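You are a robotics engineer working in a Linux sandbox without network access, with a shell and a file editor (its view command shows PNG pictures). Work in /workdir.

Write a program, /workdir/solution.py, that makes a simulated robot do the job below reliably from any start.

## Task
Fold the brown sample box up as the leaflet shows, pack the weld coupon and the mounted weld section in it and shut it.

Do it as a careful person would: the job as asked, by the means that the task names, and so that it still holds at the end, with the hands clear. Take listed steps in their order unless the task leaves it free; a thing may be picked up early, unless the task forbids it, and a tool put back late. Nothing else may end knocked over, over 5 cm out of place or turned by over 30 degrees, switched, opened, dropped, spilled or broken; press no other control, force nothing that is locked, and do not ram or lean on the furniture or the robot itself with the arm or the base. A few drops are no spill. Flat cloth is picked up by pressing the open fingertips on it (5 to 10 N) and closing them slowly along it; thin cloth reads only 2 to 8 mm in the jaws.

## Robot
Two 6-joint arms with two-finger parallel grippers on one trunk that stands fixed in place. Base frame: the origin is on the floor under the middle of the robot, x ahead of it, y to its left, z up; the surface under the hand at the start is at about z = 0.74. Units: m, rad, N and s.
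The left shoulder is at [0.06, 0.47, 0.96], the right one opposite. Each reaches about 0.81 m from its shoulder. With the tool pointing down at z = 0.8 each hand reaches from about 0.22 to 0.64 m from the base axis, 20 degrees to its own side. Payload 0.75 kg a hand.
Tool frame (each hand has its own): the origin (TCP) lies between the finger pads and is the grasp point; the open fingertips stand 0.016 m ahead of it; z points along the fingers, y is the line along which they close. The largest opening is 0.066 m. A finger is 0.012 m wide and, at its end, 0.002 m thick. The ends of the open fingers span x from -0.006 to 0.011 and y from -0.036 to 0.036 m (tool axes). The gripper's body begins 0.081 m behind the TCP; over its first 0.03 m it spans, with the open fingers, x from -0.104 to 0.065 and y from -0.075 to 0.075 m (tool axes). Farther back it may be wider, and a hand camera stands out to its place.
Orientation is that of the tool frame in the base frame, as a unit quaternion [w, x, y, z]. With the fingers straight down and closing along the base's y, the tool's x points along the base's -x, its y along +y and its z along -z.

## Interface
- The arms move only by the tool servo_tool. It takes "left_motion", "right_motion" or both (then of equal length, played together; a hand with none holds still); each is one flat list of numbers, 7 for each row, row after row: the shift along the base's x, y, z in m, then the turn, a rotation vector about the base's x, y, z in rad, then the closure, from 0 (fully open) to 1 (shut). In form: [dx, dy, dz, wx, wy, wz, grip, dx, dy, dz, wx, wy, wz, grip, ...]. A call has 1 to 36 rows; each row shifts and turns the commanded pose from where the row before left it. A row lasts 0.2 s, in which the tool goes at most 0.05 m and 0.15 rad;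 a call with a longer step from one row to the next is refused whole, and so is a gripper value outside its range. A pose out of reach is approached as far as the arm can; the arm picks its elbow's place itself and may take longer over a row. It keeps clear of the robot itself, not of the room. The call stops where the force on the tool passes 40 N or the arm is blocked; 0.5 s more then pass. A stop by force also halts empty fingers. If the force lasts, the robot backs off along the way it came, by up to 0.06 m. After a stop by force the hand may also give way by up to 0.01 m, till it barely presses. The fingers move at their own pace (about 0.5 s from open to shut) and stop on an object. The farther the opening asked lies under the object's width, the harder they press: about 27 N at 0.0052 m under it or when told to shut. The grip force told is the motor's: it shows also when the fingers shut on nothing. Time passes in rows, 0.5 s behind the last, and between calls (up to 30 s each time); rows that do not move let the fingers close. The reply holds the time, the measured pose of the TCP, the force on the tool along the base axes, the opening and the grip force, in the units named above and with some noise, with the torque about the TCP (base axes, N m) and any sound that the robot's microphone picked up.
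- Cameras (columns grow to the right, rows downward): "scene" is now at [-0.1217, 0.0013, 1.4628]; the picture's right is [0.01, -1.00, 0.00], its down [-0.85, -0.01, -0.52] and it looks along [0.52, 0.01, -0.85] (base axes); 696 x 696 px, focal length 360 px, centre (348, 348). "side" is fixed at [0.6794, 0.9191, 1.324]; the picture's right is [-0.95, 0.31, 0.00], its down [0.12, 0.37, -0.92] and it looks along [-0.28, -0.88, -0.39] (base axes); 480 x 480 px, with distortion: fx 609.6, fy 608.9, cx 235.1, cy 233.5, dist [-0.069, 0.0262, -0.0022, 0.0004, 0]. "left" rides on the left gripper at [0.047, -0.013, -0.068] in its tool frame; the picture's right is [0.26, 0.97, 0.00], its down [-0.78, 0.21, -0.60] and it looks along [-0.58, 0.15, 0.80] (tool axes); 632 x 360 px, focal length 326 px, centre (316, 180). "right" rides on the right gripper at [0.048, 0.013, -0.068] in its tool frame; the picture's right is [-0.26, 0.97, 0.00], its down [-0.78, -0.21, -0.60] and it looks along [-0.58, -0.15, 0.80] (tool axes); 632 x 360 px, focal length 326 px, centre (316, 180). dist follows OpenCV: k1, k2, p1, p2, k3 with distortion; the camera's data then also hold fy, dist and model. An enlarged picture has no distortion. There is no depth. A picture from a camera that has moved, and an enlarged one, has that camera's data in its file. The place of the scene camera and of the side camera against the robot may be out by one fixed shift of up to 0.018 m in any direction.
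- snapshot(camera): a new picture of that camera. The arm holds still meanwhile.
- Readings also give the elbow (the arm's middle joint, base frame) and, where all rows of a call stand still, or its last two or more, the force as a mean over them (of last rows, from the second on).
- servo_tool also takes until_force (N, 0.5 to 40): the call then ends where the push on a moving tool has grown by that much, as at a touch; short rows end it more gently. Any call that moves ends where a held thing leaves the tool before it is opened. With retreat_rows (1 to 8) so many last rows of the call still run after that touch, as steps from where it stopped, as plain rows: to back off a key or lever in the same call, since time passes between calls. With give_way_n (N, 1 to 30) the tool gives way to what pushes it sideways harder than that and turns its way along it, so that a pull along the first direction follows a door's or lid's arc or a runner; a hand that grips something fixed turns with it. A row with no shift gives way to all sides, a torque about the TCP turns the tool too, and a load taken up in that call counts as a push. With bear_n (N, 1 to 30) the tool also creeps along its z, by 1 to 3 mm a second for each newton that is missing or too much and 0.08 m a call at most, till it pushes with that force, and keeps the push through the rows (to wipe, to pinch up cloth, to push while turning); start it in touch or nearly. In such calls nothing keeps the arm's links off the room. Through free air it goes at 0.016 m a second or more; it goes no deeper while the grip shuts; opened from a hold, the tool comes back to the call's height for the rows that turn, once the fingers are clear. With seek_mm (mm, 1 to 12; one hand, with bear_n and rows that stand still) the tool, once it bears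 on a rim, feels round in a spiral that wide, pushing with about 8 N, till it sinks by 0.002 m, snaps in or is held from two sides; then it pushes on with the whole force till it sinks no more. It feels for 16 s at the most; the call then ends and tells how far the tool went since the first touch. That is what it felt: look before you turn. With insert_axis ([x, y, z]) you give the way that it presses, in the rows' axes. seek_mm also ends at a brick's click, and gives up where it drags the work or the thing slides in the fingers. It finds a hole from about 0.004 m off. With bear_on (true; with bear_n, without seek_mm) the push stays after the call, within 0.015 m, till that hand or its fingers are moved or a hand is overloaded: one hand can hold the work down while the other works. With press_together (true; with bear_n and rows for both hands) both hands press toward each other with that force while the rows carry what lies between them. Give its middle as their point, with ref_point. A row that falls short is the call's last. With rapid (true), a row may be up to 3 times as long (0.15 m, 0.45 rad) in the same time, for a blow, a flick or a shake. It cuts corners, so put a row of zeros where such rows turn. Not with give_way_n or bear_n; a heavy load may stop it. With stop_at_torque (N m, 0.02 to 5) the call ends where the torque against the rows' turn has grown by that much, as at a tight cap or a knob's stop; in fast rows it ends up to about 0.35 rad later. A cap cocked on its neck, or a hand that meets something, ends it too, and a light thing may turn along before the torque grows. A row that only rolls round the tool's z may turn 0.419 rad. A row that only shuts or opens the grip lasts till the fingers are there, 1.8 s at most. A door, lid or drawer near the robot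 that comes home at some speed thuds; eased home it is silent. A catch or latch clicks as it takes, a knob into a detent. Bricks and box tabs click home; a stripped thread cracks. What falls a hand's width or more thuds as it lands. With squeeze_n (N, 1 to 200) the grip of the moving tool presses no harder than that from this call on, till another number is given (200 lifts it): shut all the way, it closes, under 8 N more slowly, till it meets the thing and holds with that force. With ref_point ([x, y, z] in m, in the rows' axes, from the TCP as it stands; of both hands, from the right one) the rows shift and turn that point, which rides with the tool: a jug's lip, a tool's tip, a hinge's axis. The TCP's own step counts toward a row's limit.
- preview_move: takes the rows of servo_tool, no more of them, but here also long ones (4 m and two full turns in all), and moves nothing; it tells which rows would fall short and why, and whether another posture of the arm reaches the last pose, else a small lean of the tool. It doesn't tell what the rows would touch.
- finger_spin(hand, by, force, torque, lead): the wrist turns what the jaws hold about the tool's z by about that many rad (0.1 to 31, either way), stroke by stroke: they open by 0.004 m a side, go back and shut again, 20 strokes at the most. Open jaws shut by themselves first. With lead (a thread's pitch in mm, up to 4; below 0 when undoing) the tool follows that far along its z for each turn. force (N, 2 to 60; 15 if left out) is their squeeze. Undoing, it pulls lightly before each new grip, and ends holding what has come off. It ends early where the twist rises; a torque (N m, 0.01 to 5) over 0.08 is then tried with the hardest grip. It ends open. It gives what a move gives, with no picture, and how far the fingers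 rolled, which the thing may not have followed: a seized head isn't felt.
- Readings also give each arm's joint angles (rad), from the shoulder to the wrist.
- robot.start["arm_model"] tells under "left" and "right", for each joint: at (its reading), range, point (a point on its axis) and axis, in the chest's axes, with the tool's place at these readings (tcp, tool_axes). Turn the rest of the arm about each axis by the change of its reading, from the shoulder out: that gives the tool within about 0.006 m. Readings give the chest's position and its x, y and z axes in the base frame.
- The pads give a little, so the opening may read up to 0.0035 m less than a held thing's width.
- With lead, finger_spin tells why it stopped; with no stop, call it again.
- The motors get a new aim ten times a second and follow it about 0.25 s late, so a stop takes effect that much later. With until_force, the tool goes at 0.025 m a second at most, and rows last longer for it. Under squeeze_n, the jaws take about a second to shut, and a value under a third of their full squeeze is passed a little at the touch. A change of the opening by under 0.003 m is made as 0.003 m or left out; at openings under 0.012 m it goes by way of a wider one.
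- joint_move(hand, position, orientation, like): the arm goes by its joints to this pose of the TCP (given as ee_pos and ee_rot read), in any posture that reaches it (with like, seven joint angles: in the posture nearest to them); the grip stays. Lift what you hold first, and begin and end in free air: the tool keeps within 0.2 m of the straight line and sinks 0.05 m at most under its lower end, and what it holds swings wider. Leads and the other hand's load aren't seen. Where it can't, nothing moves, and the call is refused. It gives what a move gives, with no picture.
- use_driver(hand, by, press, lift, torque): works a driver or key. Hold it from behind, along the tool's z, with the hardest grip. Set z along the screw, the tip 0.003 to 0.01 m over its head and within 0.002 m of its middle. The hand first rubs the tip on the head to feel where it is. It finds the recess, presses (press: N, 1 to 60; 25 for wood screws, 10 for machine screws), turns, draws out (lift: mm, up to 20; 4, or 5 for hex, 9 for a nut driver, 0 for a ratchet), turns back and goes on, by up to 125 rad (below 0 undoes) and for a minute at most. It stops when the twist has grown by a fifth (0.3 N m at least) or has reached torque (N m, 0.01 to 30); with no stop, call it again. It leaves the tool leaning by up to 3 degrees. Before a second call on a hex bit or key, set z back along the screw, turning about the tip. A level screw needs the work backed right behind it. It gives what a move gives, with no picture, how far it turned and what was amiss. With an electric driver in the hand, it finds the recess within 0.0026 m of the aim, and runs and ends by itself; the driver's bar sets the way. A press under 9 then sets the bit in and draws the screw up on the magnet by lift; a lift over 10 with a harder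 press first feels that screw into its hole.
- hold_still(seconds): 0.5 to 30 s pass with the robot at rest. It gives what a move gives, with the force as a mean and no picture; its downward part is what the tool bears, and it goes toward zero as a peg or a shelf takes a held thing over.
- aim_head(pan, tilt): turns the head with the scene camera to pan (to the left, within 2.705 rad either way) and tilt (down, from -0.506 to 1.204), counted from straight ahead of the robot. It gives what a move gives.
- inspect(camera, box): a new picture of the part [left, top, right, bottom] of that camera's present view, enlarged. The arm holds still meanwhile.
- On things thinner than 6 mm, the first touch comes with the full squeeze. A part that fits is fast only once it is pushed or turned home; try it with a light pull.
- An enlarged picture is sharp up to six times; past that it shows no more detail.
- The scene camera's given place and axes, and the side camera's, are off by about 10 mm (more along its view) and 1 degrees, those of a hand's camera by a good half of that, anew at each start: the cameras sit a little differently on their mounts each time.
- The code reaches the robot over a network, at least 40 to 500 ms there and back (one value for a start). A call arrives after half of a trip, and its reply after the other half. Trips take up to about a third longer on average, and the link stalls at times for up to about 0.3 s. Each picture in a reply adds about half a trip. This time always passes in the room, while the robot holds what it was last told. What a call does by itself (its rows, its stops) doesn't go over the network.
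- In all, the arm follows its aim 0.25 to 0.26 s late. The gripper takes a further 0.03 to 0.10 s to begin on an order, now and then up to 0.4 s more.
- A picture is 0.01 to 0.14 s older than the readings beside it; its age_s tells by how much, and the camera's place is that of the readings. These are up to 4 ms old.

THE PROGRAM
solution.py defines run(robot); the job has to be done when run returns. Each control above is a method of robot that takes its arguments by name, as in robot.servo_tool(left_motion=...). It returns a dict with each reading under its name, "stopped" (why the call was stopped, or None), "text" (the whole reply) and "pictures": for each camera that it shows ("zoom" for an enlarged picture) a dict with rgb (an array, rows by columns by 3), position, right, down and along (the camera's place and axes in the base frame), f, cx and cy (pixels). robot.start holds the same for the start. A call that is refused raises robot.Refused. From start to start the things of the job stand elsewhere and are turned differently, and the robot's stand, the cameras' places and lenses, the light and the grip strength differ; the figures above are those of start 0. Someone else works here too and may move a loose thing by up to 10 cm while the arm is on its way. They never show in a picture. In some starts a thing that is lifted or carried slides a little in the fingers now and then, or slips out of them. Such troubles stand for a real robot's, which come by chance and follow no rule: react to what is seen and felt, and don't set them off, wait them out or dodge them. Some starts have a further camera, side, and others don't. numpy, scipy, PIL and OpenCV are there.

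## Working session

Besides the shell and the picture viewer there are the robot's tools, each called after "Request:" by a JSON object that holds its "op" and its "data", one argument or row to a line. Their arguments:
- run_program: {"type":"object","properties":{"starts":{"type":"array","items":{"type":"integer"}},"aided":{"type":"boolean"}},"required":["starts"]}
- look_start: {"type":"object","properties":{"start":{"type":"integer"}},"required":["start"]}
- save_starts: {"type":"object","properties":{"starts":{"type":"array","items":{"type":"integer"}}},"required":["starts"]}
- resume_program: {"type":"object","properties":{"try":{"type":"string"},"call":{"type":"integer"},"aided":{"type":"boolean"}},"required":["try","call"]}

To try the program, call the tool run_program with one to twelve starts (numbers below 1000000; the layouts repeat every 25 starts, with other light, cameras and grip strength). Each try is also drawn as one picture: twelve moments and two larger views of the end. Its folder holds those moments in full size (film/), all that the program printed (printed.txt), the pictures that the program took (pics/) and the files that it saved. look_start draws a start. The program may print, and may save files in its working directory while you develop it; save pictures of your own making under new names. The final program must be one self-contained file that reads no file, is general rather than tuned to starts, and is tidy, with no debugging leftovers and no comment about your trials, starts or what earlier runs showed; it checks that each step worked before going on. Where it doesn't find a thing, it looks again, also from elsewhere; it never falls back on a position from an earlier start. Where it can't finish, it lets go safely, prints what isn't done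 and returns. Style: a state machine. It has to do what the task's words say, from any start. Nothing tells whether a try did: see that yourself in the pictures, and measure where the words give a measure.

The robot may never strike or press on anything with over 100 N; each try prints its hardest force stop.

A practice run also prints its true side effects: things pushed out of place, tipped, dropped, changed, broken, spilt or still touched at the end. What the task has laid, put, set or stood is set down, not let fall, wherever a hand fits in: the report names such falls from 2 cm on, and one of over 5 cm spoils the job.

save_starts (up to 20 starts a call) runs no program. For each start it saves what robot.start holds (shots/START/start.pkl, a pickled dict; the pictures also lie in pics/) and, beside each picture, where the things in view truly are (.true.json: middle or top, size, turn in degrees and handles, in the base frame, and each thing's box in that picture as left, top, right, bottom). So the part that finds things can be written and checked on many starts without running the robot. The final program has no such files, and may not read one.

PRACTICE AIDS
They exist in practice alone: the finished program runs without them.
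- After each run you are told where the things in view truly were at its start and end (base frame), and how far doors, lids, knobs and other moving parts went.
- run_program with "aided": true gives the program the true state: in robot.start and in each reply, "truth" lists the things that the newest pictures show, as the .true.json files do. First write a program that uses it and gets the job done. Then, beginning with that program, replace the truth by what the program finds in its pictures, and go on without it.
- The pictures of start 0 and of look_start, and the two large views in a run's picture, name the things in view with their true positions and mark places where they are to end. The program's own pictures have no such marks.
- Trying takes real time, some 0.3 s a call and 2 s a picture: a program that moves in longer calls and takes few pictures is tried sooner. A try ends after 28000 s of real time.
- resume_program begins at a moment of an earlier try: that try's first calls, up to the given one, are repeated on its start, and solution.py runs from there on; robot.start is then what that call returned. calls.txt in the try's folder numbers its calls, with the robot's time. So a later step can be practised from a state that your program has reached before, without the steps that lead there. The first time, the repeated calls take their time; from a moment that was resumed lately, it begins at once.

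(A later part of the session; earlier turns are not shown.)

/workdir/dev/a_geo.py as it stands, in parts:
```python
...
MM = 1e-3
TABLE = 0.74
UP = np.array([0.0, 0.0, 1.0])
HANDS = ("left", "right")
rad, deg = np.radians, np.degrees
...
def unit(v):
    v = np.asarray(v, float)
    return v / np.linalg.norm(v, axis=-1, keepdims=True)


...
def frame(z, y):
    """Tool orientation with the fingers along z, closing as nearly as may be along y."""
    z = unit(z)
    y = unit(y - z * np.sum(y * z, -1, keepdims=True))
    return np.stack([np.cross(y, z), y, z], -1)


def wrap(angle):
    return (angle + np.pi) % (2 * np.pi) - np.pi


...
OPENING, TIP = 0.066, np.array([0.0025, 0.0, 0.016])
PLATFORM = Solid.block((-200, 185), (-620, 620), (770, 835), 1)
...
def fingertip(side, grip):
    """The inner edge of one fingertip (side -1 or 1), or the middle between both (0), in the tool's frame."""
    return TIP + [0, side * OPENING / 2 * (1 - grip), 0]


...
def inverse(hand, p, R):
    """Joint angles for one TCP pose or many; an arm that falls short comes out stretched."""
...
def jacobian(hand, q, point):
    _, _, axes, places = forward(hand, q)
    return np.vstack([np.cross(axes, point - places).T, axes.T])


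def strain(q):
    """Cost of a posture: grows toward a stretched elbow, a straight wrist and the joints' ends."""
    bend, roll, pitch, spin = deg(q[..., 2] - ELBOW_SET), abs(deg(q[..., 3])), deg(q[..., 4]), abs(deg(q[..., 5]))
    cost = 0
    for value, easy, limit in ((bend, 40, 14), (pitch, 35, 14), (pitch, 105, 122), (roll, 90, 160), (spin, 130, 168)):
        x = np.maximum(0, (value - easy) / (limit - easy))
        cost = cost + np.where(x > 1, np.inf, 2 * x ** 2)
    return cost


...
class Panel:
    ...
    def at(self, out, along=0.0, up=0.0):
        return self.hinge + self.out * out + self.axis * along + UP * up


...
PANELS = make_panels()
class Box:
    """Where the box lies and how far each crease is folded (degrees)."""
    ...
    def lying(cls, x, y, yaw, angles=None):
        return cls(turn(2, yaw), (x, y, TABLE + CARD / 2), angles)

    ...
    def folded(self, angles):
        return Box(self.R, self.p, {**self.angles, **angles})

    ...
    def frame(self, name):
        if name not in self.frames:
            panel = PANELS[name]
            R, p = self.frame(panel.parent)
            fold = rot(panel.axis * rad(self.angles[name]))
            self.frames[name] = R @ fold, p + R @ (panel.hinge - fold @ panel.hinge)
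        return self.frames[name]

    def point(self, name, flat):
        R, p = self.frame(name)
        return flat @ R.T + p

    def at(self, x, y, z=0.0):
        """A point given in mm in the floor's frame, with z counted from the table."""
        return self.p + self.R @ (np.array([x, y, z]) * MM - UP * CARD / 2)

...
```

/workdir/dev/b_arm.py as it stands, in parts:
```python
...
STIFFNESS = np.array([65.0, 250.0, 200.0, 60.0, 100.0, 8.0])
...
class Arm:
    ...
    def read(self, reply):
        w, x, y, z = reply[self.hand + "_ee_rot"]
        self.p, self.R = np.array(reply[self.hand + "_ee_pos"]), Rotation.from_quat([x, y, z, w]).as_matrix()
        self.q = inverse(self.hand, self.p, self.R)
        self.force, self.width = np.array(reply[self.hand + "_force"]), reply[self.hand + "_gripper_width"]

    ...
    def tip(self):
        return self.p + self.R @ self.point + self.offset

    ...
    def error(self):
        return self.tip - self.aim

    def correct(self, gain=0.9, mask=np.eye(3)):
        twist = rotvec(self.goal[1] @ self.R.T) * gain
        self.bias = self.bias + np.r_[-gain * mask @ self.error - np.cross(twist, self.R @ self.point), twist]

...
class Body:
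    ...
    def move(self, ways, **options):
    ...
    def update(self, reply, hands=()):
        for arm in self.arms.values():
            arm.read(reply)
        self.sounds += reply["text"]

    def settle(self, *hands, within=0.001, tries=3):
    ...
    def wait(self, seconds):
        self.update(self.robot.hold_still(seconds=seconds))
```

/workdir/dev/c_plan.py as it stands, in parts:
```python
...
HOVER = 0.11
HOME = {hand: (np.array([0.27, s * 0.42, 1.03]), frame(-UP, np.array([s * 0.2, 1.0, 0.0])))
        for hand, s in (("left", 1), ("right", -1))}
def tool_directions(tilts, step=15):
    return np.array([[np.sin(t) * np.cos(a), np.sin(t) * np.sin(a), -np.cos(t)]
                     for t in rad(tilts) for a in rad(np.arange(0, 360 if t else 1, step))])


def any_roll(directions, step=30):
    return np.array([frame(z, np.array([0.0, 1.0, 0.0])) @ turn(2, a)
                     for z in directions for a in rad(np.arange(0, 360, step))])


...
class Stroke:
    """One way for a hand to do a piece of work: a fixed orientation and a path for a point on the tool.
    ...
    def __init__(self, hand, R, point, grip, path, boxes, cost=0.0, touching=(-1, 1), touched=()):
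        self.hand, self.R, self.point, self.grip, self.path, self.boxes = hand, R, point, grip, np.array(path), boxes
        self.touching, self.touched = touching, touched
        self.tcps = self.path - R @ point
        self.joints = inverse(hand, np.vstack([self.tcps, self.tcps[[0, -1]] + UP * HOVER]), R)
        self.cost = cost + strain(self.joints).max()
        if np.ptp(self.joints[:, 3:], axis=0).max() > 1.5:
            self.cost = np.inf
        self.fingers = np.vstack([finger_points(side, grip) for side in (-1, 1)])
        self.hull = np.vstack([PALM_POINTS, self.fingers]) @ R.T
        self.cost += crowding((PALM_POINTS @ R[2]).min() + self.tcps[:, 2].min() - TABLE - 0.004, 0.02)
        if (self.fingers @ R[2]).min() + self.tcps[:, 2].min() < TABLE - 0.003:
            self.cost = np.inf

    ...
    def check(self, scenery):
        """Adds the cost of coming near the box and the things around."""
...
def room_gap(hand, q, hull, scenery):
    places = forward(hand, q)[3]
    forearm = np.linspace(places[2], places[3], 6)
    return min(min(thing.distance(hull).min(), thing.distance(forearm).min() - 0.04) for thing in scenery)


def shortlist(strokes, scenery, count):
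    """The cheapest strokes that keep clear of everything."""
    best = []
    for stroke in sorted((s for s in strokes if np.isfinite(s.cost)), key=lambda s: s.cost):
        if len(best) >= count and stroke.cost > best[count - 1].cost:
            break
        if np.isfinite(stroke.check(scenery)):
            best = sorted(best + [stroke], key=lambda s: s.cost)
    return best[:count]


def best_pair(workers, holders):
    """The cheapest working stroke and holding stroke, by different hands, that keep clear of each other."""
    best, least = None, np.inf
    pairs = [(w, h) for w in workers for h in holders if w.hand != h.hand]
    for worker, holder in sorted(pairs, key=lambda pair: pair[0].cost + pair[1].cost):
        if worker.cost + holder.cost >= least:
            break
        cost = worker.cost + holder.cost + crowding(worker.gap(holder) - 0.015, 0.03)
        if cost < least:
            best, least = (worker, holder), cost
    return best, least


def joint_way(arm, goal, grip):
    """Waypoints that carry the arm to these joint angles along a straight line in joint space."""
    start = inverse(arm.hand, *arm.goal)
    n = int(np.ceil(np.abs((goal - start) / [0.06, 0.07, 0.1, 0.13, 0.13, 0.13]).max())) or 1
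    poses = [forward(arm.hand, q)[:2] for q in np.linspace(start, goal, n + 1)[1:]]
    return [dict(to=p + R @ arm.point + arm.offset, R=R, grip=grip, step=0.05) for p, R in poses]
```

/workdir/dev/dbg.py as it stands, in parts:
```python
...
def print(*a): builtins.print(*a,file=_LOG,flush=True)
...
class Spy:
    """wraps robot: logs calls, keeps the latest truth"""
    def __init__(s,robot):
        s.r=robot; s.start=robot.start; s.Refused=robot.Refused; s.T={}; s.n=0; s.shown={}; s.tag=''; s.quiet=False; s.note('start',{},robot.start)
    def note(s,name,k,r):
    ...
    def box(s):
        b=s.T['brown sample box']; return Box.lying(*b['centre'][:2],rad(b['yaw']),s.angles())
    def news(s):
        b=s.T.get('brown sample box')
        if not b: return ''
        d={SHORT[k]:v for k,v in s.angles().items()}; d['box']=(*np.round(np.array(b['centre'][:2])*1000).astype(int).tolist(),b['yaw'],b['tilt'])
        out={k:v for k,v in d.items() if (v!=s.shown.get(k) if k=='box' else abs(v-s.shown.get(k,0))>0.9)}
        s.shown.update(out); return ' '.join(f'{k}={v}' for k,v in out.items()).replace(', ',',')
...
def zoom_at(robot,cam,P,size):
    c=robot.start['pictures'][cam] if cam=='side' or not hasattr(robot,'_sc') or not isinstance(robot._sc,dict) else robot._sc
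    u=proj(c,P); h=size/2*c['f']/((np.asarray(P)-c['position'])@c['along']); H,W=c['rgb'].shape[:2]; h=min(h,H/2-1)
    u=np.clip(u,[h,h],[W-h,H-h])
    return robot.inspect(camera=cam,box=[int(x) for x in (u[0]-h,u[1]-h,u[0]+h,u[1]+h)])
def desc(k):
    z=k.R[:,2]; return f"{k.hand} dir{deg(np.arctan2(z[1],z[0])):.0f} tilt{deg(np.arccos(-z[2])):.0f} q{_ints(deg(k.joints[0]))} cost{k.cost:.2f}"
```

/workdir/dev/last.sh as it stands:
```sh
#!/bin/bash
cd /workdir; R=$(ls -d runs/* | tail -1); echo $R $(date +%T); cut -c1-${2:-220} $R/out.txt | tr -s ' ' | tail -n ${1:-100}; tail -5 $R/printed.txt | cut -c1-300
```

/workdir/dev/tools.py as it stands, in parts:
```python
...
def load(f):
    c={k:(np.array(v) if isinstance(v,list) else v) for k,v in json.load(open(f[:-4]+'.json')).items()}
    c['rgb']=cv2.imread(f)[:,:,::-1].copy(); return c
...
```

```bash
cd /workdir/dev && python3 - <<'E'
s=open('b_arm.py').read()
s=s.replace('''    def correct(self''','''    def anchor(self, mask=np.eye(3)):
        """Takes the place where the tool has been stopped as its goal."""
        self.goal = (self.goal[0] + mask @ self.error, self.goal[1])

    def correct(self''')
open('b_arm.py','w').write(s)
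E
cat > d_ops.py <<'E'


VERTICAL, LEVEL = np.diag([0.0, 0.0, 1.0]), np.diag([1.0, 1.0, 0.0])
PRESSING = any_roll(tool_directions((0, 15, 30, 42), 30))


def flat(x, y, z=1.4):
    return np.array([x, y, z]) * MM


def pressing_strokes(routes, boxes, hands=HANDS):
    """Strokes that bring the shut fingertips to each of these lists of places."""
    for hand in hands:
        for path, cost in routes:
            easy = np.isfinite(strain(inverse(hand, path[-1] - PRESSING @ TIP, PRESSING)))
            for R in PRESSING[easy]:
                yield Stroke(hand, R, TIP, 1.0, path, boxes, cost + 1.5 * (1 + R[2, 2]), touched=("floor", "lid", "back wall"))


def ramp_orientations(axis, inward, least=28):
    """Orientations in which one open finger's inner face is a ramp under an edge that runs along this axis."""
    for z in tool_directions((28, 35, 42, 50)):
        face = unit(np.cross(z, axis))
        face = face * np.sign(face[2])
        rake = deg(np.arcsin(face[2]))
        if z @ inward > 0 and least <= rake <= 62:
            for side in (-1, 1):
                yield frame(z, -side * face), side, ((45 - min(rake, 45)) / 20) ** 2 + 0.8 * (z @ axis) ** 2


class Hands(Body):
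    scenery = [PLATFORM]

    def travel(self, targets):
        ways = {}
        for hand, (p, R, grip) in targets.items():
            ways[hand] = joint_way(self.arms[hand], inverse(hand, p, R), grip)
        self.move(ways)

    def home(self, *hands):
        self.travel({hand: (*HOME[hand], self.arms[hand].grip) for hand in hands or HANDS})

    def hover(self, *strokes):
        for k in strokes:
            self.arms[k.hand].point = k.point
        self.travel({k.hand: (k.tcps[0] + UP * HOVER, k.R, k.grip) for k in strokes})

    def let_go(self, *hands, by=UP * 0.02):
        for hand in hands:
            arm = self.arms[hand]
            arm.anchor()
            arm.bias = np.zeros(6)
        self.move({hand: [dict(push=np.zeros(3), rows=2), dict(to=self.arms[hand].aim + by, step=0.01)] for hand in hands})

    def rise(self, *hands):
        self.move({hand: [dict(to=self.arms[hand].aim * [1, 1, 0] + UP * (TABLE + HOVER + 0.02))] for hand in hands})

    def touch(self, spots):
        """Lowers the fingertips till they rest on what lies at these places."""
        self.move({hand: [dict(to=spot + UP * 0.03), dict(to=spot + UP * 0.008, step=0.011)] for hand, spot in spots.items()})
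        self.settle(*spots, within=0.0015, tries=1)
        sinking = dict(spots)
        for depth in (0.001, 0.004, 0.007, 0.010, 0.013):
            self.move({hand: [dict(to=spot - UP * depth, step=0.004)] for hand, spot in sinking.items()})
            sinking = {hand: spot for hand, spot in sinking.items() if self.arms[hand].error[2] < 0.002}
            if not sinking:
                break
        for hand in spots:
            self.arms[hand].anchor(VERTICAL)

    def press(self, hand, spot, force):
        self.touch({hand: spot})
        self.move({hand: [dict(push=-force * UP, rows=3)]})

    def drag(self, box, target):
        shift, swing = target.p - box.p, wrap(target.yaw - box.yaw)
        n = int(max(2, np.linalg.norm(shift) / 0.03, abs(swing) / 0.12))
        boxes = [Box.lying(*(box.p + shift * k)[:2], box.yaw + swing * k, box.angles) for k in np.linspace(0, 1, n + 1)]
        keys = [boxes[0], boxes[n // 2], boxes[-1]]
        groups = []
        for spots in ([("floor", flat(x, -55)) for x in (-40, 40)], [("lid", flat(x, y)) for x in (-40, 40) for y in (170, 240)]):
            routes = [([b.point(*spot) for b in keys], 0.0) for spot in spots]
            groups.append(shortlist(pressing_strokes(routes, keys), self.scenery, 25))
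        pair, _ = best_pair(*groups)
        print('drag',desc(pair[0]),desc(pair[1]))
        self.hover(*pair)
        self.touch({k.hand: k.path[0] for k in pair})
        self.move({k.hand: [dict(push=-4 * UP, rows=2)] for k in pair})
        spots = {k.hand: box.R.T @ (self.arms[k.hand].tip - box.p) for k in pair}
        for a, b in zip(boxes, boxes[1:]):
            self.move({hand: [dict(to=b.point("floor", spot), rows=3, push=-4 * UP + 1.5 * unit(b.point("floor", spot) - a.point("floor", spot)))]
                       for hand, spot in spots.items()})
        self.let_go(*HANDS)
        self.rise(*HANDS)
        self.home()
E
cat > e7.py <<'E'

def slide(b,A,n,push=5,tries=8):
    h=A.hand; t=np.cross(UP,n); z0=A.tip[2]; lat=A.tip
    for i in range(tries):
        P=A.tip; J=jacobian(h,A.q,P)[:3]; C=J@np.diag(1/STIFFNESS)@J.T; f=push*min(1,0.4+0.3*i)
        fz=min(-1.0,(-0.0015-(C@n)[2]*f)/C[2,2])
        G=P+0.002*n+t*((lat-P)@t)*0.5; G[2]=z0
        b.move({h:[dict(to=G,push=f*n+fz*UP,rows=2)]})
        if i>=2 and (A.tip-P)@n<0.0007: break
    return A.tip
def look(b,pic=None):
    b.robot.snapshot(camera='scene'); print('  look',b.robot.news()); b.robot.ref=b.robot.box(); return b.robot.box()
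def scoop_lid(b,box,top=38):
    S=b.robot; P=PANELS['flap']; out=box.R@P.out; axis=box.R@P.axis
    def arc(a): 
        k=box.folded({'back wall':a}); return k.point('flap',P.at(P.length)),k
    keys=[arc(a) for a in (0,top/2,top)]
    W=shortlist((Stroke(h,R,fingertip(s,0),0.0,[k[0]+UP*.001 for k in keys],[k[1] for k in keys],c,(s,),('flap',)) for h in HANDS for R,s,c in ramp_orientations(axis,-out,20)),b.scenery,20)
    H=shortlist(pressing_strokes([([box.at(0,y,2.8)],0) for y in (-30,30)],[box]),b.scenery,20)
    (w,h),c=best_pair(W,H); print('scoop',desc(w),desc(h))
    b.hover(w,h); A=b.arms[w.hand]
    S.tag='hold'; b.press(h.hand,h.path[0],12)
    S.tag='touch'; b.touch({w.hand:w.path[0]+out*0.010-UP*.001})
    S.tag='slide'; E=slide(b,A,-out,5); r=0.241; Hn=E-out*r
    S.tag='lift'
    def pt(a,f=5,ft=1):
        e=out*np.cos(rad(a))+UP*np.sin(rad(a)); t=-out*np.sin(rad(a))+UP*np.cos(rad(a))
        return dict(to=Hn+e*r,push=-e*f+t*ft,step=0.008)
    b.move({w.hand:[pt(0,5,0),pt(.5),pt(2)]})
    for a in range(8,top+1,6):
        b.move({w.hand:[pt(a-3),pt(a)]}); r=np.linalg.norm(A.tip-Hn)
    S.tag='down'; b.move({w.hand:[pt(a,3,0) for a in range(top,14,-4)]})
    b.let_go(w.hand,by=out*0.03); b.let_go(h.hand); b.rise(*HANDS); b.home()
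def fold_side(b,box,name,top=150):
    S=b.robot; P=PANELS[name]; out=box.R@P.out; axis=box.R@P.axis; r=P.length-0.010
    def arc(a,al):
        k=box.folded({name:a}); return k.point(name,P.at(r,al,-0.0024)),k
    rocked=box.rocked('back wall'); strokes=[]
    for al in (-0.03,0,0.03):
        keys=[arc(a,al) for a in (45,90,120,top)]
        path=[box.point(name,P.at(P.length+0.012,al,0.004)),box.point(name,P.at(r,al,0.004))]+[k[0] for k in keys]
        strokes+=[Stroke(h,R,fingertip(s,0),0.0,path,[rocked,rocked]+[k[1] for k in keys],c+(al/0.06)**2,(s,),(name,name[:-4]+'front ear',name[:-4]+'back ear')) for h in HANDS for R,s,c in ramp_orientations(axis,-out)]
    W=shortlist(strokes,b.scenery,30); sg=np.sign(P.out[0])
    rock=rocked.point('lid',flat(0,150))
    H=shortlist(pressing_strokes([([rock,box.at(sg*x,y,2.8)],((x-20)/50)**2+(y/60)**2) for x in (20,-10,-40) for y in (-30,0,30)],[rocked,box.folded({name:top})]),b.scenery,80)
    (w,h),c=best_pair(W,H); print(name,desc(w),desc(h),c)
    A=b.arms[w.hand]; al=(w.path[0]-box.point(name,P.hinge))@axis
    b.hover(h); S.tag='rock'; b.move({h.hand:[dict(to=rock+UP*0.03),dict(to=rock+UP*.001,step=0.008)]}); b.settle(h.hand,tries=1); look(b); S.ref=box
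    b.hover(w); S.tag='under'; b.move({w.hand:[dict(to=w.path[0]+UP*.02),dict(to=w.path[0],step=.01)]}); b.settle(w.hand,tries=1); b.move({w.hand:[dict(to=w.path[1],step=0.008)]}); b.settle(w.hand,tries=1)
    zoom_at(S,'side',w.path[1],0.3)
    S.tag='hop'; b.move({h.hand:[dict(to=rock+UP*0.04,step=0.008),dict(to=h.path[1]+UP*.04)]})
    b.press(h.hand,h.path[1],20); look(b); S.ref=box; zoom_at(S,'side',w.path[1],0.3)
    S.tag='sweep'; a0=5
    for a in list(range(20,top,22))+[top]:
        b.move({w.hand:[dict(to=arc(x,al)[0],rows=2) for x in ((a0+a)/2,a)]}); a0=a; A.correct(0.7)
    b.settle(w.hand); zoom_at(S,'side',w.path[1],0.3); print('bias',A.bias*1000)
    b.wait(8); b.wait(8)
    S.tag='back'; b.move({w.hand:[dict(to=arc(x,al)[0],rows=2) for x in (130,110)]}); A.bias*=0.3
    b.move({w.hand:[dict(to=arc(x,al)[0],rows=2) for x in (90,70,50)]})
    b.let_go(w.hand,by=out*.02); b.let_go(h.hand); b.rise(*HANDS); b.home()
def run(robot):
    S=Spy(robot); b=Hands(S); b.home(); box=look(b)
    t=time.process_time()
    b.drag(box,Box.lying(0.42,0.02,rad(160))); box=look(b)
    scoop_lid(b,box); box=look(b)
    fold_side(b,box,'right side'); box=look(b)
    print('cpu',time.process_time()-t)
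E
cat > mk.sh <<'E'
#!/bin/bash
cd /workdir/dev; cat a_geo.py b_arm.py c_plan.py d_ops.py dbg.py "$@" > ../solution.py; python3 -m py_compile ../solution.py
E
./mk.sh e7.py
```

```text
(no output)
```

Request:
{"op": "run_program", "data": {
  "starts": [10],
  "aided": true
}}

```text
start 10: the program crashed; ended at 4 s after 1 calls; force stops 0; side effects: none; picture: runs/014_start10/film.png
truly, at the start (base frame, m): brown sample box middle [0.433, -0.084, 0.741], turned 180.0 degrees; weld coupon middle [0.434, 0.28, 0.749], turned 43.0 degrees; brown sample box inside top [0.433, -0.085, 0.743], turned 180.0 degrees; mounted weld section middle [0.581, 0.296, 0.749], turned -99.0 degrees; brown sample box right side middle [0.317, -0.084, 0.741], turned to 0.0 degrees (shut 90.0, open 0.0); brown sample box right back ear middle [0.318, -0.189, 0.741], turned to 0.0 degrees (shut 90.0, open 0.0); brown sample box right front ear middle [0.318, 0.024, 0.741], turned to -0.0 degrees (shut 90.0, open 0.0); brown sample box back wall middle [0.433, -0.19, 0.741], turned to -0.0 degrees (shut 90.0, open 0.0); brown sample box front wall middle [0.433, 0.022, 0.741], turned to -0.0 degrees (shut 90.0, open 0.0); brown sample box wall top middle [0.433, 0.049, 0.741], turned to -0.0 degrees (shut 90.0, open 0.0); brown sample box inner wall middle [0.433, 0.076, 0.741], turned to 0.0 degrees (shut 90.0, open 0.0); brown sample box right lid wing middle [0.328, -0.293, 0.741], turned to 0.0 degrees (shut 90.0, open 0.0); brown sample box left side middle [0.549, -0.084, 0.741], turned to 0.0 degrees (shut 90.0, open 0.0); brown sample box lid middle [0.433, -0.29, 0.741], turned to 0.0 degrees (shut 90.0, open 0.0); brown sample box left back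 ear middle [0.549, -0.189, 0.741], turned to 0.0 degrees (shut 90.0, open 0.0); brown sample box left front ear middle [0.549, 0.024, 0.741], turned to -0.0 degrees (shut 90.0, open 0.0)
truly, at the end (base frame, m): brown sample box middle [0.433, -0.084, 0.741], turned 180.0 degrees; weld coupon middle [0.434, 0.28, 0.749], turned 43.0 degrees; brown sample box inside top [0.433, -0.085, 0.743], turned 180.0 degrees; mounted weld section middle [0.581, 0.296, 0.749], turned -99.0 degrees; brown sample box right lid wing middle [0.328, -0.293, 0.741], turned to 0.0 degrees (shut 90.0, open 0.0); brown sample box lid flap middle [0.433, -0.386, 0.741], turned to 0.0 degrees (shut 90.0, open 0.0); brown sample box lid middle [0.433, -0.29, 0.741], turned to 0.0 degrees (shut 90.0, open 0.0); brown sample box right back ear middle [0.318, -0.189, 0.741], turned to 0.0 degrees (shut 90.0, open 0.0); brown sample box back wall middle [0.433, -0.19, 0.741], turned to -0.0 degrees (shut 90.0, open 0.0); brown sample box left lid wing middle [0.539, -0.293, 0.741], turned to 0.0 degrees (shut 90.0, open 0.0)
truly, parts that move: brown sample box right side turns from 90 (shut) to 0 (open) degrees: 0 at the start, 0 to 0 on the way, 0 at the end; brown sample box right back ear turns from 90 (shut) to 0 (open) degrees: 0 at the start, 0 to 0 on the way, 0 at the end; brown sample box right front ear turns from 90 (shut) to 0 (open) degrees: -0 at the start, -0 to -0 on the way, -0 at the end; brown sample box back wall turns from 90 (shut) to 0 (open) degrees: -0 at the start, -0 to -0 on the way, -0 at the end; brown sample box front wall turns from 90 (shut) to 0 (open) degrees: -0 at the start, -0 to -0 on the way, -0 at the end; brown sample box wall top turns from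 90 (shut) to 0 (open) degrees: -0 at the start, -0 to -0 on the way, -0 at the end; brown sample box inner wall turns from 90 (shut) to 0 (open) degrees: 0 at the start, 0 to 0 on the way, 0 at the end; brown sample box right lid wing turns from 90 (shut) to 0 (open) degrees: 0 at the start, 0 to 0 on the way, 0 at the end
Traceback (most recent call last):
  File "solution.py", line 670, in run
    S=Spy(robot); b=Hands(S); b.home(); box=look(b)
                              ~~~~~~^^
  File "solution.py", line 504, in home
    self.travel({hand: (*HOME[hand], self.arms[hand].grip) for hand in hands or HANDS})
    ~~~~~~~~~~~^^^^^^^^^^^^^^^^^^^^^^^^^^^^^^^^^^^^^^^^^^^^^^^^^^^^^^^^^^^^^^^^^^^^^^^^
  File "solution.py", line 501, in travel
    self.move(ways)
    ~~~~~~~~~^^^^^^
  File "solution.py", line 338, in move
    self.update(reply, ways)
    ~~~~~~~~~~~^^^^^^^^^^^^^
  File "solution.py", line 597, in _logged
    print(s.n,s.tag,' | '.join(f"{h[0]}{_ints((A.tip-ref.at(0,0))@ref.R*1000)} e{_ints(A.error@ref.R*1000)} F{_ints(A.force@ref.R)}"+(f' w{A.width*1000:.0f}' if 0.002<A.width<0.064 else '') for h in hands for A in [self.arms[h]]),s.news(),extra or '')
                    ~~~~~~~~~~^^^^^^^^^^^^^^^^^^^^^^^^^^^^^^^^^^^^^^^^^^^^^^^^^^^^^^^^^^^^^^^^^^^^^^^^^^^^^^^^^^^^^^^^^^^^^^^^^^^^^^^^^^^^^^^^^^^^^^^^^^^^^^^^^^^^^^^^^^^^^^^^^^^^^^^^^^^^^^^^^^^^^^^^^^^^^^^^^^^^^^^^^^^^^^^^^^^^^^^
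  File "solution.py", line 597, in <genexpr>
    print(s.n,s.tag,' | '.join(f"{h[0]}{_ints((A.tip-ref.at(0,0))@ref.R*1000)} e{_ints(A.error@ref.R*1000)} F{_ints(A.force@ref.R)}"+(f' w{A.width*1000:.0f}' if 0.002<A.width<0.064 else '') for h in hands for A in [self.arms[h]]),s.news(),extra or '')
                                                     ^^^^^^
AttributeError: 'function' object has no attribute 'at'
```

```bash
/workdir/dev/last.sh 120 200
```

```text
runs/014_start10 21:57:19
                    ~~~~~~~~~~^^^^^^^^^^^^^^^^^^^^^^^^^^^^^^^^^^^^^^^^^^^^^^^^^^^^^^^^^^^^^^^^^^^^^^^^^^^^^^^^^^^^^^^^^^^^^^^^^^^^^^^^^^^^^^^^^^^^^^^^^^^^^^^^^^^^^^^^^^^^^^^^^^^^^^^^^^^^^^^^^^^^^^^^^^^^^^^^^^^^^^^^^^^^^^^^^^^^^^^
  File "solution.py", line 597, in <genexpr>
    print(s.n,s.tag,' | '.join(f"{h[0]}{_ints((A.tip-ref.at(0,0))@ref.R*1000)} e{_ints(A.error@ref.R*1000)} F{_ints(A.force@ref.R)}"+(f' w{A.width*1000:.0f}' if 0.002<A.width<0.064 else '') for h in hands for A in [self.arms[h]]),s.news(),extra or '')
                                                     ^^^^^^
AttributeError: 'function' object has no attribute 'at'
```

```bash
cd /workdir/dev && sed -i "s/s.tag=''; s.quiet=False;/s.tag=''; s.quiet=False; s.ref=None; s._sc=None;/" dbg.py && cat > fake.py <<'E'
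"""kinematic stand-in that only catches Python errors: fake.py [start]"""
import sys,os,json,glob,pickle,runpy,numpy as np
from scipy.spatial.transform import Rotation as Rot
st=int(sys.argv[1]) if len(sys.argv)>1 else 10
class Fake:
    class Refused(Exception): pass
    def __init__(s):
        s.start=pickle.load(open(f'/workdir/shots/{st}/start.pkl','rb'))
        d=json.load(open(f'/workdir/shots/{st}/pics/000_scene.true.json')); s.start['truth']=d if isinstance(d,list) else d['things']
        s.s=dict(s.start); s.s['text']=''; s.s['stopped']=None
        s.P={h:np.array(s.s[h+'_ee_pos']) for h in('left','right')}; s.R={h:Rot.from_quat(np.roll(s.s[h+'_ee_rot'],-1)) for h in s.P}
    def servo_tool(s,**k):
        for h in s.P:
            if h+'_motion' not in k: continue
            M=np.array(k[h+'_motion']).reshape(-1,7); assert len(M)<=36 and np.isfinite(M).all()
            assert np.linalg.norm(M[:,:3],axis=1).max()<=.05 and np.linalg.norm(M[:,3:6],axis=1).max()<=.15 and 0<=M[:,6].min() and M[:,6].max()<=1
            for r in M: s.P[h]=s.P[h]+r[:3]; s.R[h]=Rot.from_rotvec(r[3:6])*s.R[h]
            p=s.P[h].copy(); w=0.033*(1-M[-1,6]); low=min(s.R[h].apply([0,y,0.016])[2] for y in(w,-w)); p[2]=max(p[2],0.742-low)
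            s.s[h+'_ee_pos']=p.tolist(); s.s[h+'_ee_rot']=np.roll(s.R[h].as_quat(),1).tolist(); s.s[h+'_gripper_width']=2*w
        return dict(s.s)
    def inspect(s,**k): return {**s.s,'pictures':{'zoom':s.start['pictures']['scene']}}
    def __getattr__(s,n): return lambda **k: dict(s.s)
os.makedirs('/tmp/fake',exist_ok=True); os.chdir('/tmp/fake')
for f in glob.glob('*'): os.remove(f)
runpy.run_path('/workdir/solution.py')['run'](Fake())
E
./mk.sh e7.py; time python3 fake.py 2>&1 | tail -5 | cut -c1-200; grep -v '^[0-9]' /tmp/fake/out.txt | cut -c1-200
```

```text
    ~~~~~~~~~^^^^^^^
  File "/workdir/solution.py", line 628, in scoop_lid
    (w,h),c=best_pair(W,H); print('scoop',desc(w),desc(h))
    ^^^^^
TypeError: cannot unpack non-iterable NoneType object
  look 
drag left dir-90 tilt15 q[-53 56 58 -11 54 -47] cost0.05 right dir0 tilt0 q[19 36 98 0 46 19] cost0.00
  look 
real	0m1.267s
user	0m1.336s
sys	0m0.130s
```

```bash
cd /workdir/dev && cat > /tmp/t.py <<'E'
import runpy,os
os.chdir('/tmp/fake'); globals().update(runpy.run_path('/workdir/solution.py')); import builtins; print=builtins.print
box=Box.lying(.433,-.084,np.pi)
P=PANELS['flap']; out=box.R@P.out; axis=box.R@P.axis
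def arc(a): 
    k=box.folded({'back wall':a}); return k.point('flap',P.at(P.length)),k
keys=[arc(a) for a in (0,19,38)]
L=[Stroke(h,R,fingertip(s,0),0.0,[k[0]+UP*.001 for k in keys],[k[1] for k in keys],c,(s,),('flap',)) for h in ['right'] for R,s,c in ramp_orientations(axis,-out,20)]
for k in L[:60:3]: print(desc(k),k.check([PLATFORM]),deg(k.joints[:,3:]).round().tolist())
print(len(shortlist(pressing_strokes([([box.at(0,y,2.8)],0) for y in (-30,30)],[box]),[PLATFORM],20)))
E
python3 /tmp/t.py
```

```text
right dir45 tilt28 q[4 23 131 76 18 -64] cost2.83 2.8255783414427933 [[76.0, 18.0, -64.0], [43.0, 25.0, -26.0], [25.0, 35.0, -1.0], [36.0, 31.0, -21.0], [17.0, 55.0, 10.0]]
right dir60 tilt28 q[1 24 127 63 27 128] costinf inf [[63.0, 27.0, 128.0], [43.0, 35.0, 152.0], [32.0, 43.0, 172.0], [38.0, 41.0, 156.0], [24.0, 62.0, -175.0]]
right dir90 tilt28 q[-1 30 115 42 45 -34] cost0.72 0.7224999999999999 [[42.0, 45.0, -34.0], [36.0, 54.0, -22.0], [32.0, 62.0, -9.0], [33.0, 59.0, -20.0], [28.0, 79.0, 1.0]]
right dir105 tilt28 q[-1 32 109 35 52 153] costinf inf [[35.0, 52.0, 153.0], [31.0, 62.0, 162.0], [30.0, 70.0, 173.0], [29.0, 67.0, 163.0], [28.0, 87.0, -178.0]]
right dir135 tilt28 q[3 39 96 22 66 -14] cost1.58 1.5759486839255101 [[22.0, 66.0, -14.0], [22.0, 76.0, -8.0], [23.0, 85.0, 0.0], [21.0, 81.0, -8.0], [23.0, 102.0, 7.0]]
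right dir45 tilt35 q[1 23 135 102 24 89] costinf inf [[102.0, 24.0, 89.0], [67.0, 24.0, 130.0], [41.0, 29.0, 165.0], [55.0, 29.0, 141.0], [25.0, 48.0, -175.0]]
right dir75 tilt35 q[-5 28 122 60 41 -53] cost0.32 0.3161617453328882 [[60.0, 41.0, -53.0], [50.0, 47.0, -36.0], [43.0, 53.0, -19.0], [45.0, 52.0, -32.0], [36.0, 69.0, -4.0]]
right dir90 tilt35 q[-5 31 115 49 49 137] costinf inf [[49.0, 49.0, 137.0], [43.0, 57.0, 149.0], [40.0, 63.0, 163.0], [40.0, 62.0, 152.0], [36.0, 79.0, 176.0]]
right dir120 tilt35 q[-2 39 99 32 67 -26] cost0.54 0.5396568499448535 [[32.0, 67.0, -26.0], [31.0, 75.0, -19.0], [32.0, 82.0, -9.0], [30.0, 80.0, -18.0], [32.0, 98.0, 0.0]]
right dir135 tilt35 q[1 42 93 25 73 162] costinf inf [[25.0, 73.0, 162.0], [25.0, 82.0, 167.0], [27.0, 90.0, 176.0], [24.0, 87.0, 168.0], [28.0, 106.0, -176.0]]
right dir45 tilt42 q[-2 25 137 112 32 -101] costinf inf [[112.0, 32.0, -101.0], [87.0, 28.0, -69.0], [61.0, 27.0, -33.0], [73.0, 31.0, -56.0], [36.0, 43.0, -3.0]]
right dir60 tilt42 q[-7 27 131 87 38 101] costinf inf [[87.0, 38.0, 101.0], [71.0, 40.0, 124.0], [58.0, 41.0, 148.0], [63.0, 44.0, 132.0], [43.0, 56.0, 171.0]]
right dir90 tilt42 q[-9 34 113 54 55 -49] cost0.02 0.0225 [[54.0, 55.0, -49.0], [49.0, 62.0, -37.0], [47.0, 66.0, -24.0], [46.0, 66.0, -34.0], [43.0, 80.0, -10.0]]
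right dir105 tilt42 q[-7 37 105 44 64 140] costinf inf [[44.0, 64.0, 140.0], [41.0, 71.0, 149.0], [42.0, 77.0, 160.0], [40.0, 76.0, 151.0], [40.0, 91.0, 172.0]]
right dir135 tilt42 q[-1 46 87 28 81 -23] cost0.81 0.8097482659150465 [[28.0, 81.0, -23.0], [28.0, 89.0, -17.0], [31.0, 96.0, -9.0], [28.0, 93.0, -16.0], [33.0, 111.0, 1.0]]
right dir150 tilt42 q[2 49 81 21 87 166] costinf inf [[21.0, 87.0, 166.0], [22.0, 95.0, 171.0], [25.0, 103.0, 179.0], [21.0, 100.0, 171.0], [28.0, 119.0, -173.0]]
right dir45 tilt50 q[-6 28 139 119 43 -108] costinf inf [[119.0, 43.0, -108.0], [103.0, 36.0, -85.0], [85.0, 30.0, -55.0], [90.0, 37.0, -72.0], [51.0, 40.0, -15.0]]
right dir60 tilt50 q[-11 30 132 93 47 93] cost1.50 1.5045515758561978 [[93.0, 47.0, 93.0], [82.0, 46.0, 113.0], [72.0, 45.0, 135.0], [74.0, 49.0, 122.0], [55.0, 55.0, 162.0]]
right dir90 tilt50 q[-12 37 112 58 62 -55] cost0.00 1.7601903358592406e-33 [[58.0, 62.0, -55.0], [55.0, 67.0, -44.0], [54.0, 70.0, -32.0], [52.0, 72.0, -41.0], [50.0, 82.0, -16.0]]
right dir105 tilt50 q[-10 41 103 47 71 134] cost1.92 1.9196815215738177 [[47.0, 71.0, 134.0], [46.0, 77.0, 143.0], [47.0, 81.0, 153.0], [44.0, 82.0, 145.0], [47.0, 94.0, 167.0]]
20
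```

```bash
cd /workdir/dev && python3 - <<'E'
s=open('c_plan.py').read()
a=s.index('def shortlist'); b=s.index('def best_pair')
s=s[:a]+'''def shortlist(strokes, scenery, count):
    """For each hand, the cheapest strokes that keep clear of everything."""
    best = {hand: [] for hand in HANDS}
    for stroke in sorted((s for s in strokes if np.isfinite(s.cost)), key=lambda s: s.cost):
        kept = best[stroke.hand]
        if (len(kept) < count or stroke.cost < kept[count - 1].cost) and np.isfinite(stroke.check(scenery)):
            kept.append(stroke)
            kept.sort(key=lambda s: s.cost)
    return best["left"][:count] + best["right"][:count]


'''+s[b:]
open('c_plan.py','w').write(s)
E
./mk.sh e7.py; time python3 fake.py 2>&1 | tail -5 | cut -c1-200; grep -v '^[0-9]' /tmp/fake/out.txt | cut -c1-200
```

```text
    ~~~~~~~~~^^^^^^^^^^^^^^^^^^^^
  File "/workdir/solution.py", line 654, in fold_side
    (w,h),c=best_pair(W,H); print(name,desc(w),desc(h),c)
    ^^^^^
TypeError: cannot unpack non-iterable NoneType object
  look 
drag left dir-90 tilt15 q[-53 56 58 -11 54 -47] cost0.05 right dir0 tilt0 q[19 36 98 0 46 19] cost0.00
  look 
scoop right dir90 tilt50 q[-12 37 112 58 62 -55] cost0.00 left dir-90 tilt30 q[-48 60 56 -28 45 -31] cost0.20
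  look 
real	0m2.367s
user	0m2.461s
sys	0m0.112s
```

```bash
cd /workdir/dev && python3 - <<'E'
s=open('fake.py').read()
s=s.replace("        s.s=dict(s.start)","""        if len(sys.argv)>4:
            for t in s.start['truth']:
                if t['name']=='brown sample box': t['centre'][:2]=map(float,sys.argv[2:4]); t['yaw']=float(sys.argv[4])
                for a in sys.argv[5:]:
                    if t['name'].endswith(a.split('=')[0].replace('_',' ')): t['now']=float(a.split('=')[1])
        s.s=dict(s.start)""")
open('fake.py','w').write(s)
E
time python3 fake.py 10 .42 .02 160 back_wall=14 2>&1 | tail -5 | cut -c1-200; grep -v '^[0-9]' /tmp/fake/out.txt | cut -c1-200
```

```text
    u, s, vh = gufunc(a, signature=signature)
               ~~~~~~^^^^^^^^^^^^^^^^^^^^^^^^
    raise LinAlgError("SVD did not converge")
numpy.linalg.LinAlgError: SVD did not converge
  look 
drag left dir0 tilt0 q[-48 48 75 0 58 -48] cost0.00 right dir0 tilt0 q[43 37 90 0 53 43] cost0.00
real	0m1.127s
user	0m1.228s
sys	0m0.088s
```

```bash
cd /workdir/dev && python3 fake.py 10 .421 .02 160 back_wall=14 2>&1 | tail -5 | cut -c1-200; grep -v '^[0-9]' /tmp/fake/out.txt | cut -c1-200
```

```text
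  look 
drag left dir0 tilt0 q[-48 48 74 0 58 -48] cost0.00 right dir0 tilt0 q[43 38 90 0 53 43] cost0.00
  look 
scoop right dir90 tilt50 q[9 28 138 88 49 -59] cost0.05 left dir0 tilt0 q[-49 57 56 0 67 131] cost0.00
  look 
right side left dir-75 tilt50 q[-46 31 130 -138 34 31] cost4.68 right dir120 tilt30 q[35 41 96 42 49 -51] cost0.45 5.205752019319709
  look 
  look 
bias [ 0.584 -0.012  4.213 -0.243 -5.6    5.689]
  look 
cpu 2.863272883
```

```bash
cd /workdir/dev && python3 - <<'E'
s=open('c_plan.py').read()
s=s.replace('''        self.cost = cost + strain(self.joints).max()
        if np.ptp(self.joints[:, 3:], axis=0).max() > 1.5:
''','''        costs = strain(self.joints)
        self.cost = cost + max(costs[:-2].max(), 0.3 * costs[-2:].max())
        if np.ptp(self.joints[:, 3:], axis=0).max() > 2.4:
''')
open('c_plan.py','w').write(s)
s=open('a_geo.py').read()
s=s.replace("((bend, 40, 14), (pitch, 35, 14), (pitch, 105, 122), (roll, 90, 160), (spin, 130, 168))","((bend, 40, 14), (pitch, 26, 8), (pitch, 105, 122), (roll, 120, 166), (spin, 135, 168))")
open('a_geo.py','w').write(s)
E
sed -i 's/^    W=shortlist(strokes,b.scenery,30); sg=np.sign(P.out\[0\])/&\n    for k in W[:3]+W[-30:][:3]: print("   ",desc(k))/' e7.py
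./mk.sh e7.py;  python3 fake.py 10 .421 .02 160 back_wall=14 2>&1 | tail -5 | cut -c1-200; grep -v '^[0-9]' /tmp/fake/out.txt | cut -c1-200
```

```text
  look 
drag left dir0 tilt0 q[-48 48 74 0 58 -48] cost0.00 right dir0 tilt0 q[43 38 90 0 53 43] cost0.00
  look 
scoop right dir75 tilt50 q[12 26 147 111 47 -78] cost0.00 left dir0 tilt0 q[-49 57 56 0 67 131] cost0.00
  look 
    left dir-75 tilt50 q[-46 31 130 -138 34 31] cost4.05
    left dir-75 tilt50 q[-46 31 130 -138 34 31] cost4.05
right side left dir-75 tilt50 q[-46 31 130 -138 34 31] cost4.05 right dir90 tilt30 q[38 34 110 57 28 -71] cost0.20 6.020566280433736
  look 
  look 
bias [ 0.584 -0.012  4.213 -0.243 -5.6    5.689]
  look 
cpu 3.0380092110000003
```

```bash
cd /workdir/dev && cat > /tmp/t.py <<'E'
import runpy,os
os.chdir('/tmp/fake'); globals().update(runpy.run_path('/workdir/solution.py')); import builtins; print=builtins.print
box=Box.lying(.42,.02,rad(160),{'back wall':14}); name='right side';top=150
P=PANELS[name]; out=box.R@P.out; axis=box.R@P.axis; r=P.length-0.010
def arc(a,al):
    k=box.folded({name:a}); return k.point(name,P.at(r,al,-0.0024)),k
rocked=box.rocked('back wall'); al=0
keys=[arc(a,al) for a in (45,90,120,top)]
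path=[box.point(name,P.at(P.length+0.012,al,0.004)),box.point(name,P.at(r,al,0.004))]+[k[0] for k in keys]
L=[Stroke(h,R,fingertip(s,0),0.0,path,[rocked,rocked]+[k[1] for k in keys],c+(al/0.06)**2,(s,),(name,name[:-4]+'front ear',name[:-4]+'back ear')) for h in HANDS for R,s,c in ramp_orientations(axis,-out)]
for k in L:
  if k.hand=='left' and abs(k.joints[0,5])<2.5 or np.isfinite(k.cost): print(desc(k),'%.1f'%k.check([PLATFORM]),'%.0f'%(1000*room_gap(k.hand,k.joints[0],k.hull+k.tcps[0],[PLATFORM])),deg(k.joints[[0,3,5,6],3:]).round().astype(int).tolist())
E
python3 /tmp/t.py | cut -c1-170 | head -70
```

```text
left dir0 tilt35 q[-74 37 102 52 44 -7] cost0.37 inf -18 [[52, 44, -7], [47, 47, 7], [46, 46, 11], [42, 55, 8]]
left dir15 tilt35 q[-74 41 93 44 55 1] cost0.66 inf -17 [[44, 55, 1], [42, 59, 13], [41, 59, 17], [39, 66, 13]]
left dir-60 tilt35 q[-59 29 120 -171 4 -132] costinf inf 5 [[-171, 4, -132], [-25, 8, 85], [-29, 10, 91], [-2, 15, 58]]
left dir-60 tilt35 q[-58 29 120 -167 4 44] costinf inf 5 [[-167, 4, 44], [-28, 8, -91], [-31, 10, -86], [-4, 15, -120]]
left dir-45 tilt35 q[-64 29 119 96 11 -43] cost2.09 inf -4 [[96, 11, -43], [42, 12, 17], [33, 11, 28], [33, 21, 22]]
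left dir-45 tilt35 q[-64 29 120 99 11 134] costinf inf -3 [[99, 11, 134], [42, 11, -163], [33, 11, -151], [33, 20, -157]]
left dir-30 tilt35 q[-69 30 115 75 22 -26] cost0.43 inf -11 [[75, 22, -26], [53, 23, 3], [50, 22, 9], [44, 31, 9]]
left dir-15 tilt35 q[-72 33 109 62 33 -16] cost0.26 inf -15 [[62, 33, -16], [51, 35, 3], [50, 34, 7], [45, 43, 7]]
left dir0 tilt42 q[-77 38 103 62 48 -19] cost0.10 inf -28 [[62, 48, -19], [57, 49, -5], [57, 47, -2], [52, 56, -2]]
left dir15 tilt42 q[-77 43 93 51 59 -8] cost0.30 inf -24 [[51, 59, -8], [49, 62, 4], [49, 61, 7], [46, 69, 4]]
left dir30 tilt42 q[-76 49 81 43 71 3] cost0.77 inf -16 [[43, 71, 3], [43, 75, 14], [43, 76, 18], [41, 81, 12]]
left dir-60 tilt42 q[-59 29 125 -178 16 -123] costinf inf -3 [[-178, 16, -123], [-134, 6, -163], [-113, 7, 178], [-7, 4, 66]]
left dir-60 tilt42 q[-58 29 125 -176 16 56] costinf inf -0 [[-176, 16, 56], [-133, 6, 17], [-114, 7, -1], [-16, 4, -105]]
left dir-45 tilt42 q[-66 29 123 132 19 -78] costinf inf -15 [[132, 19, -78], [106, 10, -46], [105, 8, -43], [64, 15, -8]]
left dir-45 tilt42 q[-65 29 124 134 19 100] costinf inf -14 [[134, 19, 100], [110, 10, 130], [110, 8, 133], [65, 15, 171]]
left dir-30 tilt42 q[-71 31 119 98 26 -49] cost0.21 inf -22 [[98, 26, -49], [81, 23, -25], [80, 21, -21], [63, 30, -10]]
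left dir-30 tilt42 q[-71 30 120 100 26 129] costinf inf -22 [[100, 26, 129], [82, 22, 154], [82, 20, 157], [64, 29, 169]]
left dir-15 tilt42 q[-75 34 112 77 37 -32] cost0.03 inf -27 [[77, 37, -32], [67, 36, -14], [67, 34, -11], [58, 43, -7]]
left dir0 tilt50 q[-80 40 104 70 53 -31] cost0.05 inf -26 [[70, 53, -31], [68, 52, -18], [69, 51, -16], [61, 59, -14]]
left dir15 tilt50 q[-80 45 92 58 65 -18] cost0.16 inf -27 [[58, 65, -18], [57, 66, -7], [58, 65, -4], [53, 72, -5]]
left dir30 tilt50 q[-79 52 78 48 77 -5] cost0.42 inf -22 [[48, 77, -5], [49, 80, 6], [50, 80, 10], [47, 85, 5]]
left dir-75 tilt50 q[-51 32 127 -143 32 31] cost1.11 inf 15 [[-143, 32, 31], [-120, 25, 9], [-113, 25, 4], [-110, 20, -5]]
left dir-60 tilt50 q[-60 30 129 -179 30 -119] costinf inf -8 [[-179, 30, -119], [-164, 18, -129], [-156, 18, -135], [-178, 9, -120]]
left dir-60 tilt50 q[-59 31 130 -178 30 61] costinf inf -5 [[-178, 30, 61], [-163, 19, 50], [-155, 18, 44], [-174, 10, 57]]
left dir-45 tilt50 q[-68 31 128 145 31 -91] cost1.23 inf -23 [[145, 31, -91], [143, 20, -82], [149, 18, -84], [109, 18, -52]]
left dir-45 tilt50 q[-67 31 128 147 31 88] cost1.33 inf -20 [[147, 31, 88], [145, 20, 97], [151, 18, 94], [112, 18, 126]]
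left dir-30 tilt50 q[-74 32 123 113 35 -66] cost0.01 inf -27 [[113, 35, -66], [106, 29, -50], [109, 26, -50], [85, 32, -33]]
left dir-30 tilt50 q[-73 32 123 115 35 113] cost0.60 inf -26 [[115, 35, 113], [108, 28, 128], [110, 26, 129], [86, 32, 147]]
left dir-15 tilt50 q[-78 36 114 88 43 -46] cost0.00 inf -27 [[88, 43, -46], [83, 40, -32], [84, 38, -30], [71, 46, -22]]
left dir-15 tilt50 q[-78 35 116 89 43 133] costinf inf -26 [[89, 43, 133], [84, 40, 148], [85, 37, 149], [72, 46, 157]]
right dir0 tilt35 q[77 56 62 -40 61 24] cost0.37 inf -17 [[-40, 61, 24], [-39, 59, 17], [-40, 56, 15], [-36, 71, 15]]
right dir15 tilt35 q[76 50 74 -44 47 29] cost0.66 inf -16 [[-44, 47, 29], [-41, 45, 20], [-42, 42, 18], [-37, 57, 18]]
right dir-15 tilt35 q[78 64 44 -36 76 17] cost0.40 inf -13 [[-36, 76, 17], [-36, 75, 11], [-37, 71, 10], [-35, 87, 9]]
right dir0 tilt42 q[80 56 65 -49 61 -150] cost0.95 inf -28 [[-49, 61, -150], [-49, 59, -156], [-50, 55, -156], [-45, 70, -160]]
right dir0 tilt42 q[80 57 63 -48 62 29] cost0.10 inf -27 [[-48, 62, 29], [-48, 59, 23], [-50, 56, 23], [-44, 71, 19]]
right dir15 tilt42 q[78 50 78 -56 46 -141] cost0.77 inf -24 [[-56, 46, -141], [-55, 43, -148], [-57, 40, -149], [-47, 54, -154]]
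right dir15 tilt42 q[78 50 77 -55 47 38] cost0.30 inf -23 [[-55, 47, 38], [-54, 44, 31], [-56, 40, 30], [-47, 55, 25]]
right dir30 tilt42 q[75 45 88 -66 32 -129] cost1.23 inf -16 [[-66, 32, -129], [-61, 28, -140], [-63, 25, -140], [-49, 39, -150]]
right dir30 tilt42 q[76 46 87 -64 32 49] cost0.77 inf -15 [[-64, 32, 49], [-59, 29, 38], [-62, 25, 38], [-48, 40, 29]]
right dir-15 tilt42 q[80 66 43 -43 79 20] cost0.24 inf -27 [[-43, 79, 20], [-44, 76, 16], [-44, 72, 15], [-42, 88, 12]]
right dir0 tilt50 q[82 57 66 -58 64 -144] cost0.42 inf -26 [[-58, 64, -144], [-59, 60, -149], [-61, 57, -148], [-53, 71, -155]]
right dir0 tilt50 q[82 58 64 -57 65 35] cost0.05 inf -26 [[-57, 65, 35], [-58, 61, 30], [-60, 57, 31], [-53, 72, 24]]
right dir15 tilt50 q[81 51 81 -68 49 -132] cost0.35 inf -27 [[-68, 49, -132], [-69, 45, -137], [-73, 41, -136], [-59, 54, -146]]
right dir15 tilt50 q[81 51 79 -68 49 47] cost0.16 inf -27 [[-68, 49, 47], [-68, 45, 42], [-72, 42, 43], [-59, 55, 33]]
right dir30 tilt50 q[78 46 92 -85 35 -113] cost0.49 inf -22 [[-85, 35, -113], [-85, 30, -120], [-91, 27, -117], [-67, 38, -136]]
right dir30 tilt50 q[78 46 91 -84 35 65] cost0.42 inf -23 [[-84, 35, 65], [-83, 30, 58], [-89, 27, 61], [-66, 38, 43]]
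right dir-15 tilt50 q[82 70 40 -50 83 23] cost0.39 inf -26 [[-50, 83, 23], [-51, 79, 20], [-53, 75, 20], [-49, 90, 14]]
```

```bash
cd /workdir/dev && sed -i 's/Box.lying(0.42,0.02,rad(160))/Box.lying(0.46,0.0,rad(152))/' e7.py && sed -i 's/^    fold_side(b,box,.right side.); box=look(b)/&\n    fold_side(b,box,"left side"); box=look(b)/' e7.py && ./mk.sh e7.py;  python3 fake.py 10 .461 .0 152 back_wall=14 2>&1 | tail -5 | cut -c1-200; grep -v '^[0-9]' /tmp/fake/out.txt | cut -c1-200
```

```text
  look 
drag left dir0 tilt0 q[-46 57 56 0 67 134] cost0.00 right dir0 tilt0 q[40 38 89 0 53 40] cost0.00
  look 
scoop right dir75 tilt50 q[11 26 147 110 47 -73] cost0.02 left dir-60 tilt15 q[-45 56 59 -5 51 -42] cost0.05
  look 
    left dir-15 tilt35 q[-63 34 108 65 28 -3] cost0.63
    left dir-30 tilt35 q[-63 33 110 70 19 -8] cost0.75
    left dir-15 tilt35 q[-66 36 104 60 31 -1] cost0.86
    left dir-45 tilt42 q[-63 33 114 121 14 -59] cost3.78
    right dir0 tilt42 q[74 66 44 -45 65 24] cost0.64
    right dir15 tilt42 q[72 57 62 -50 47 33] cost0.82
right side left dir-60 tilt50 q[-47 32 126 -159 28 58] cost1.82 right dir90 tilt30 q[35 35 107 54 30 -71] cost0.20 3.590105230022297
  look 
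  look 
bias [-0.562 -1.294  5.517 -8.141 -5.523 -1.596]
  look 
    right dir105 tilt50 q[22 70 40 53 72 134] cost0.95
    right dir105 tilt50 q[23 71 37 53 73 -44] cost1.18
    right dir105 tilt42 q[25 68 40 45 70 136] cost1.25
    right dir105 tilt50 q[22 70 40 53 72 134] cost0.95
    right dir105 tilt50 q[23 71 37 53 73 -44] cost1.18
    right dir105 tilt42 q[25 68 40 45 70 136] cost1.25
left side right dir105 tilt50 q[22 70 40 53 72 134] cost0.95 left dir-60 tilt30 q[-62 65 44 1 40 61] cost0.60 1.6235421605225557
  look 
  look 
bias [ 1.212 -0.276  3.966  2.368 -2.89   3.338]
  look 
cpu 9.834787844000001
```

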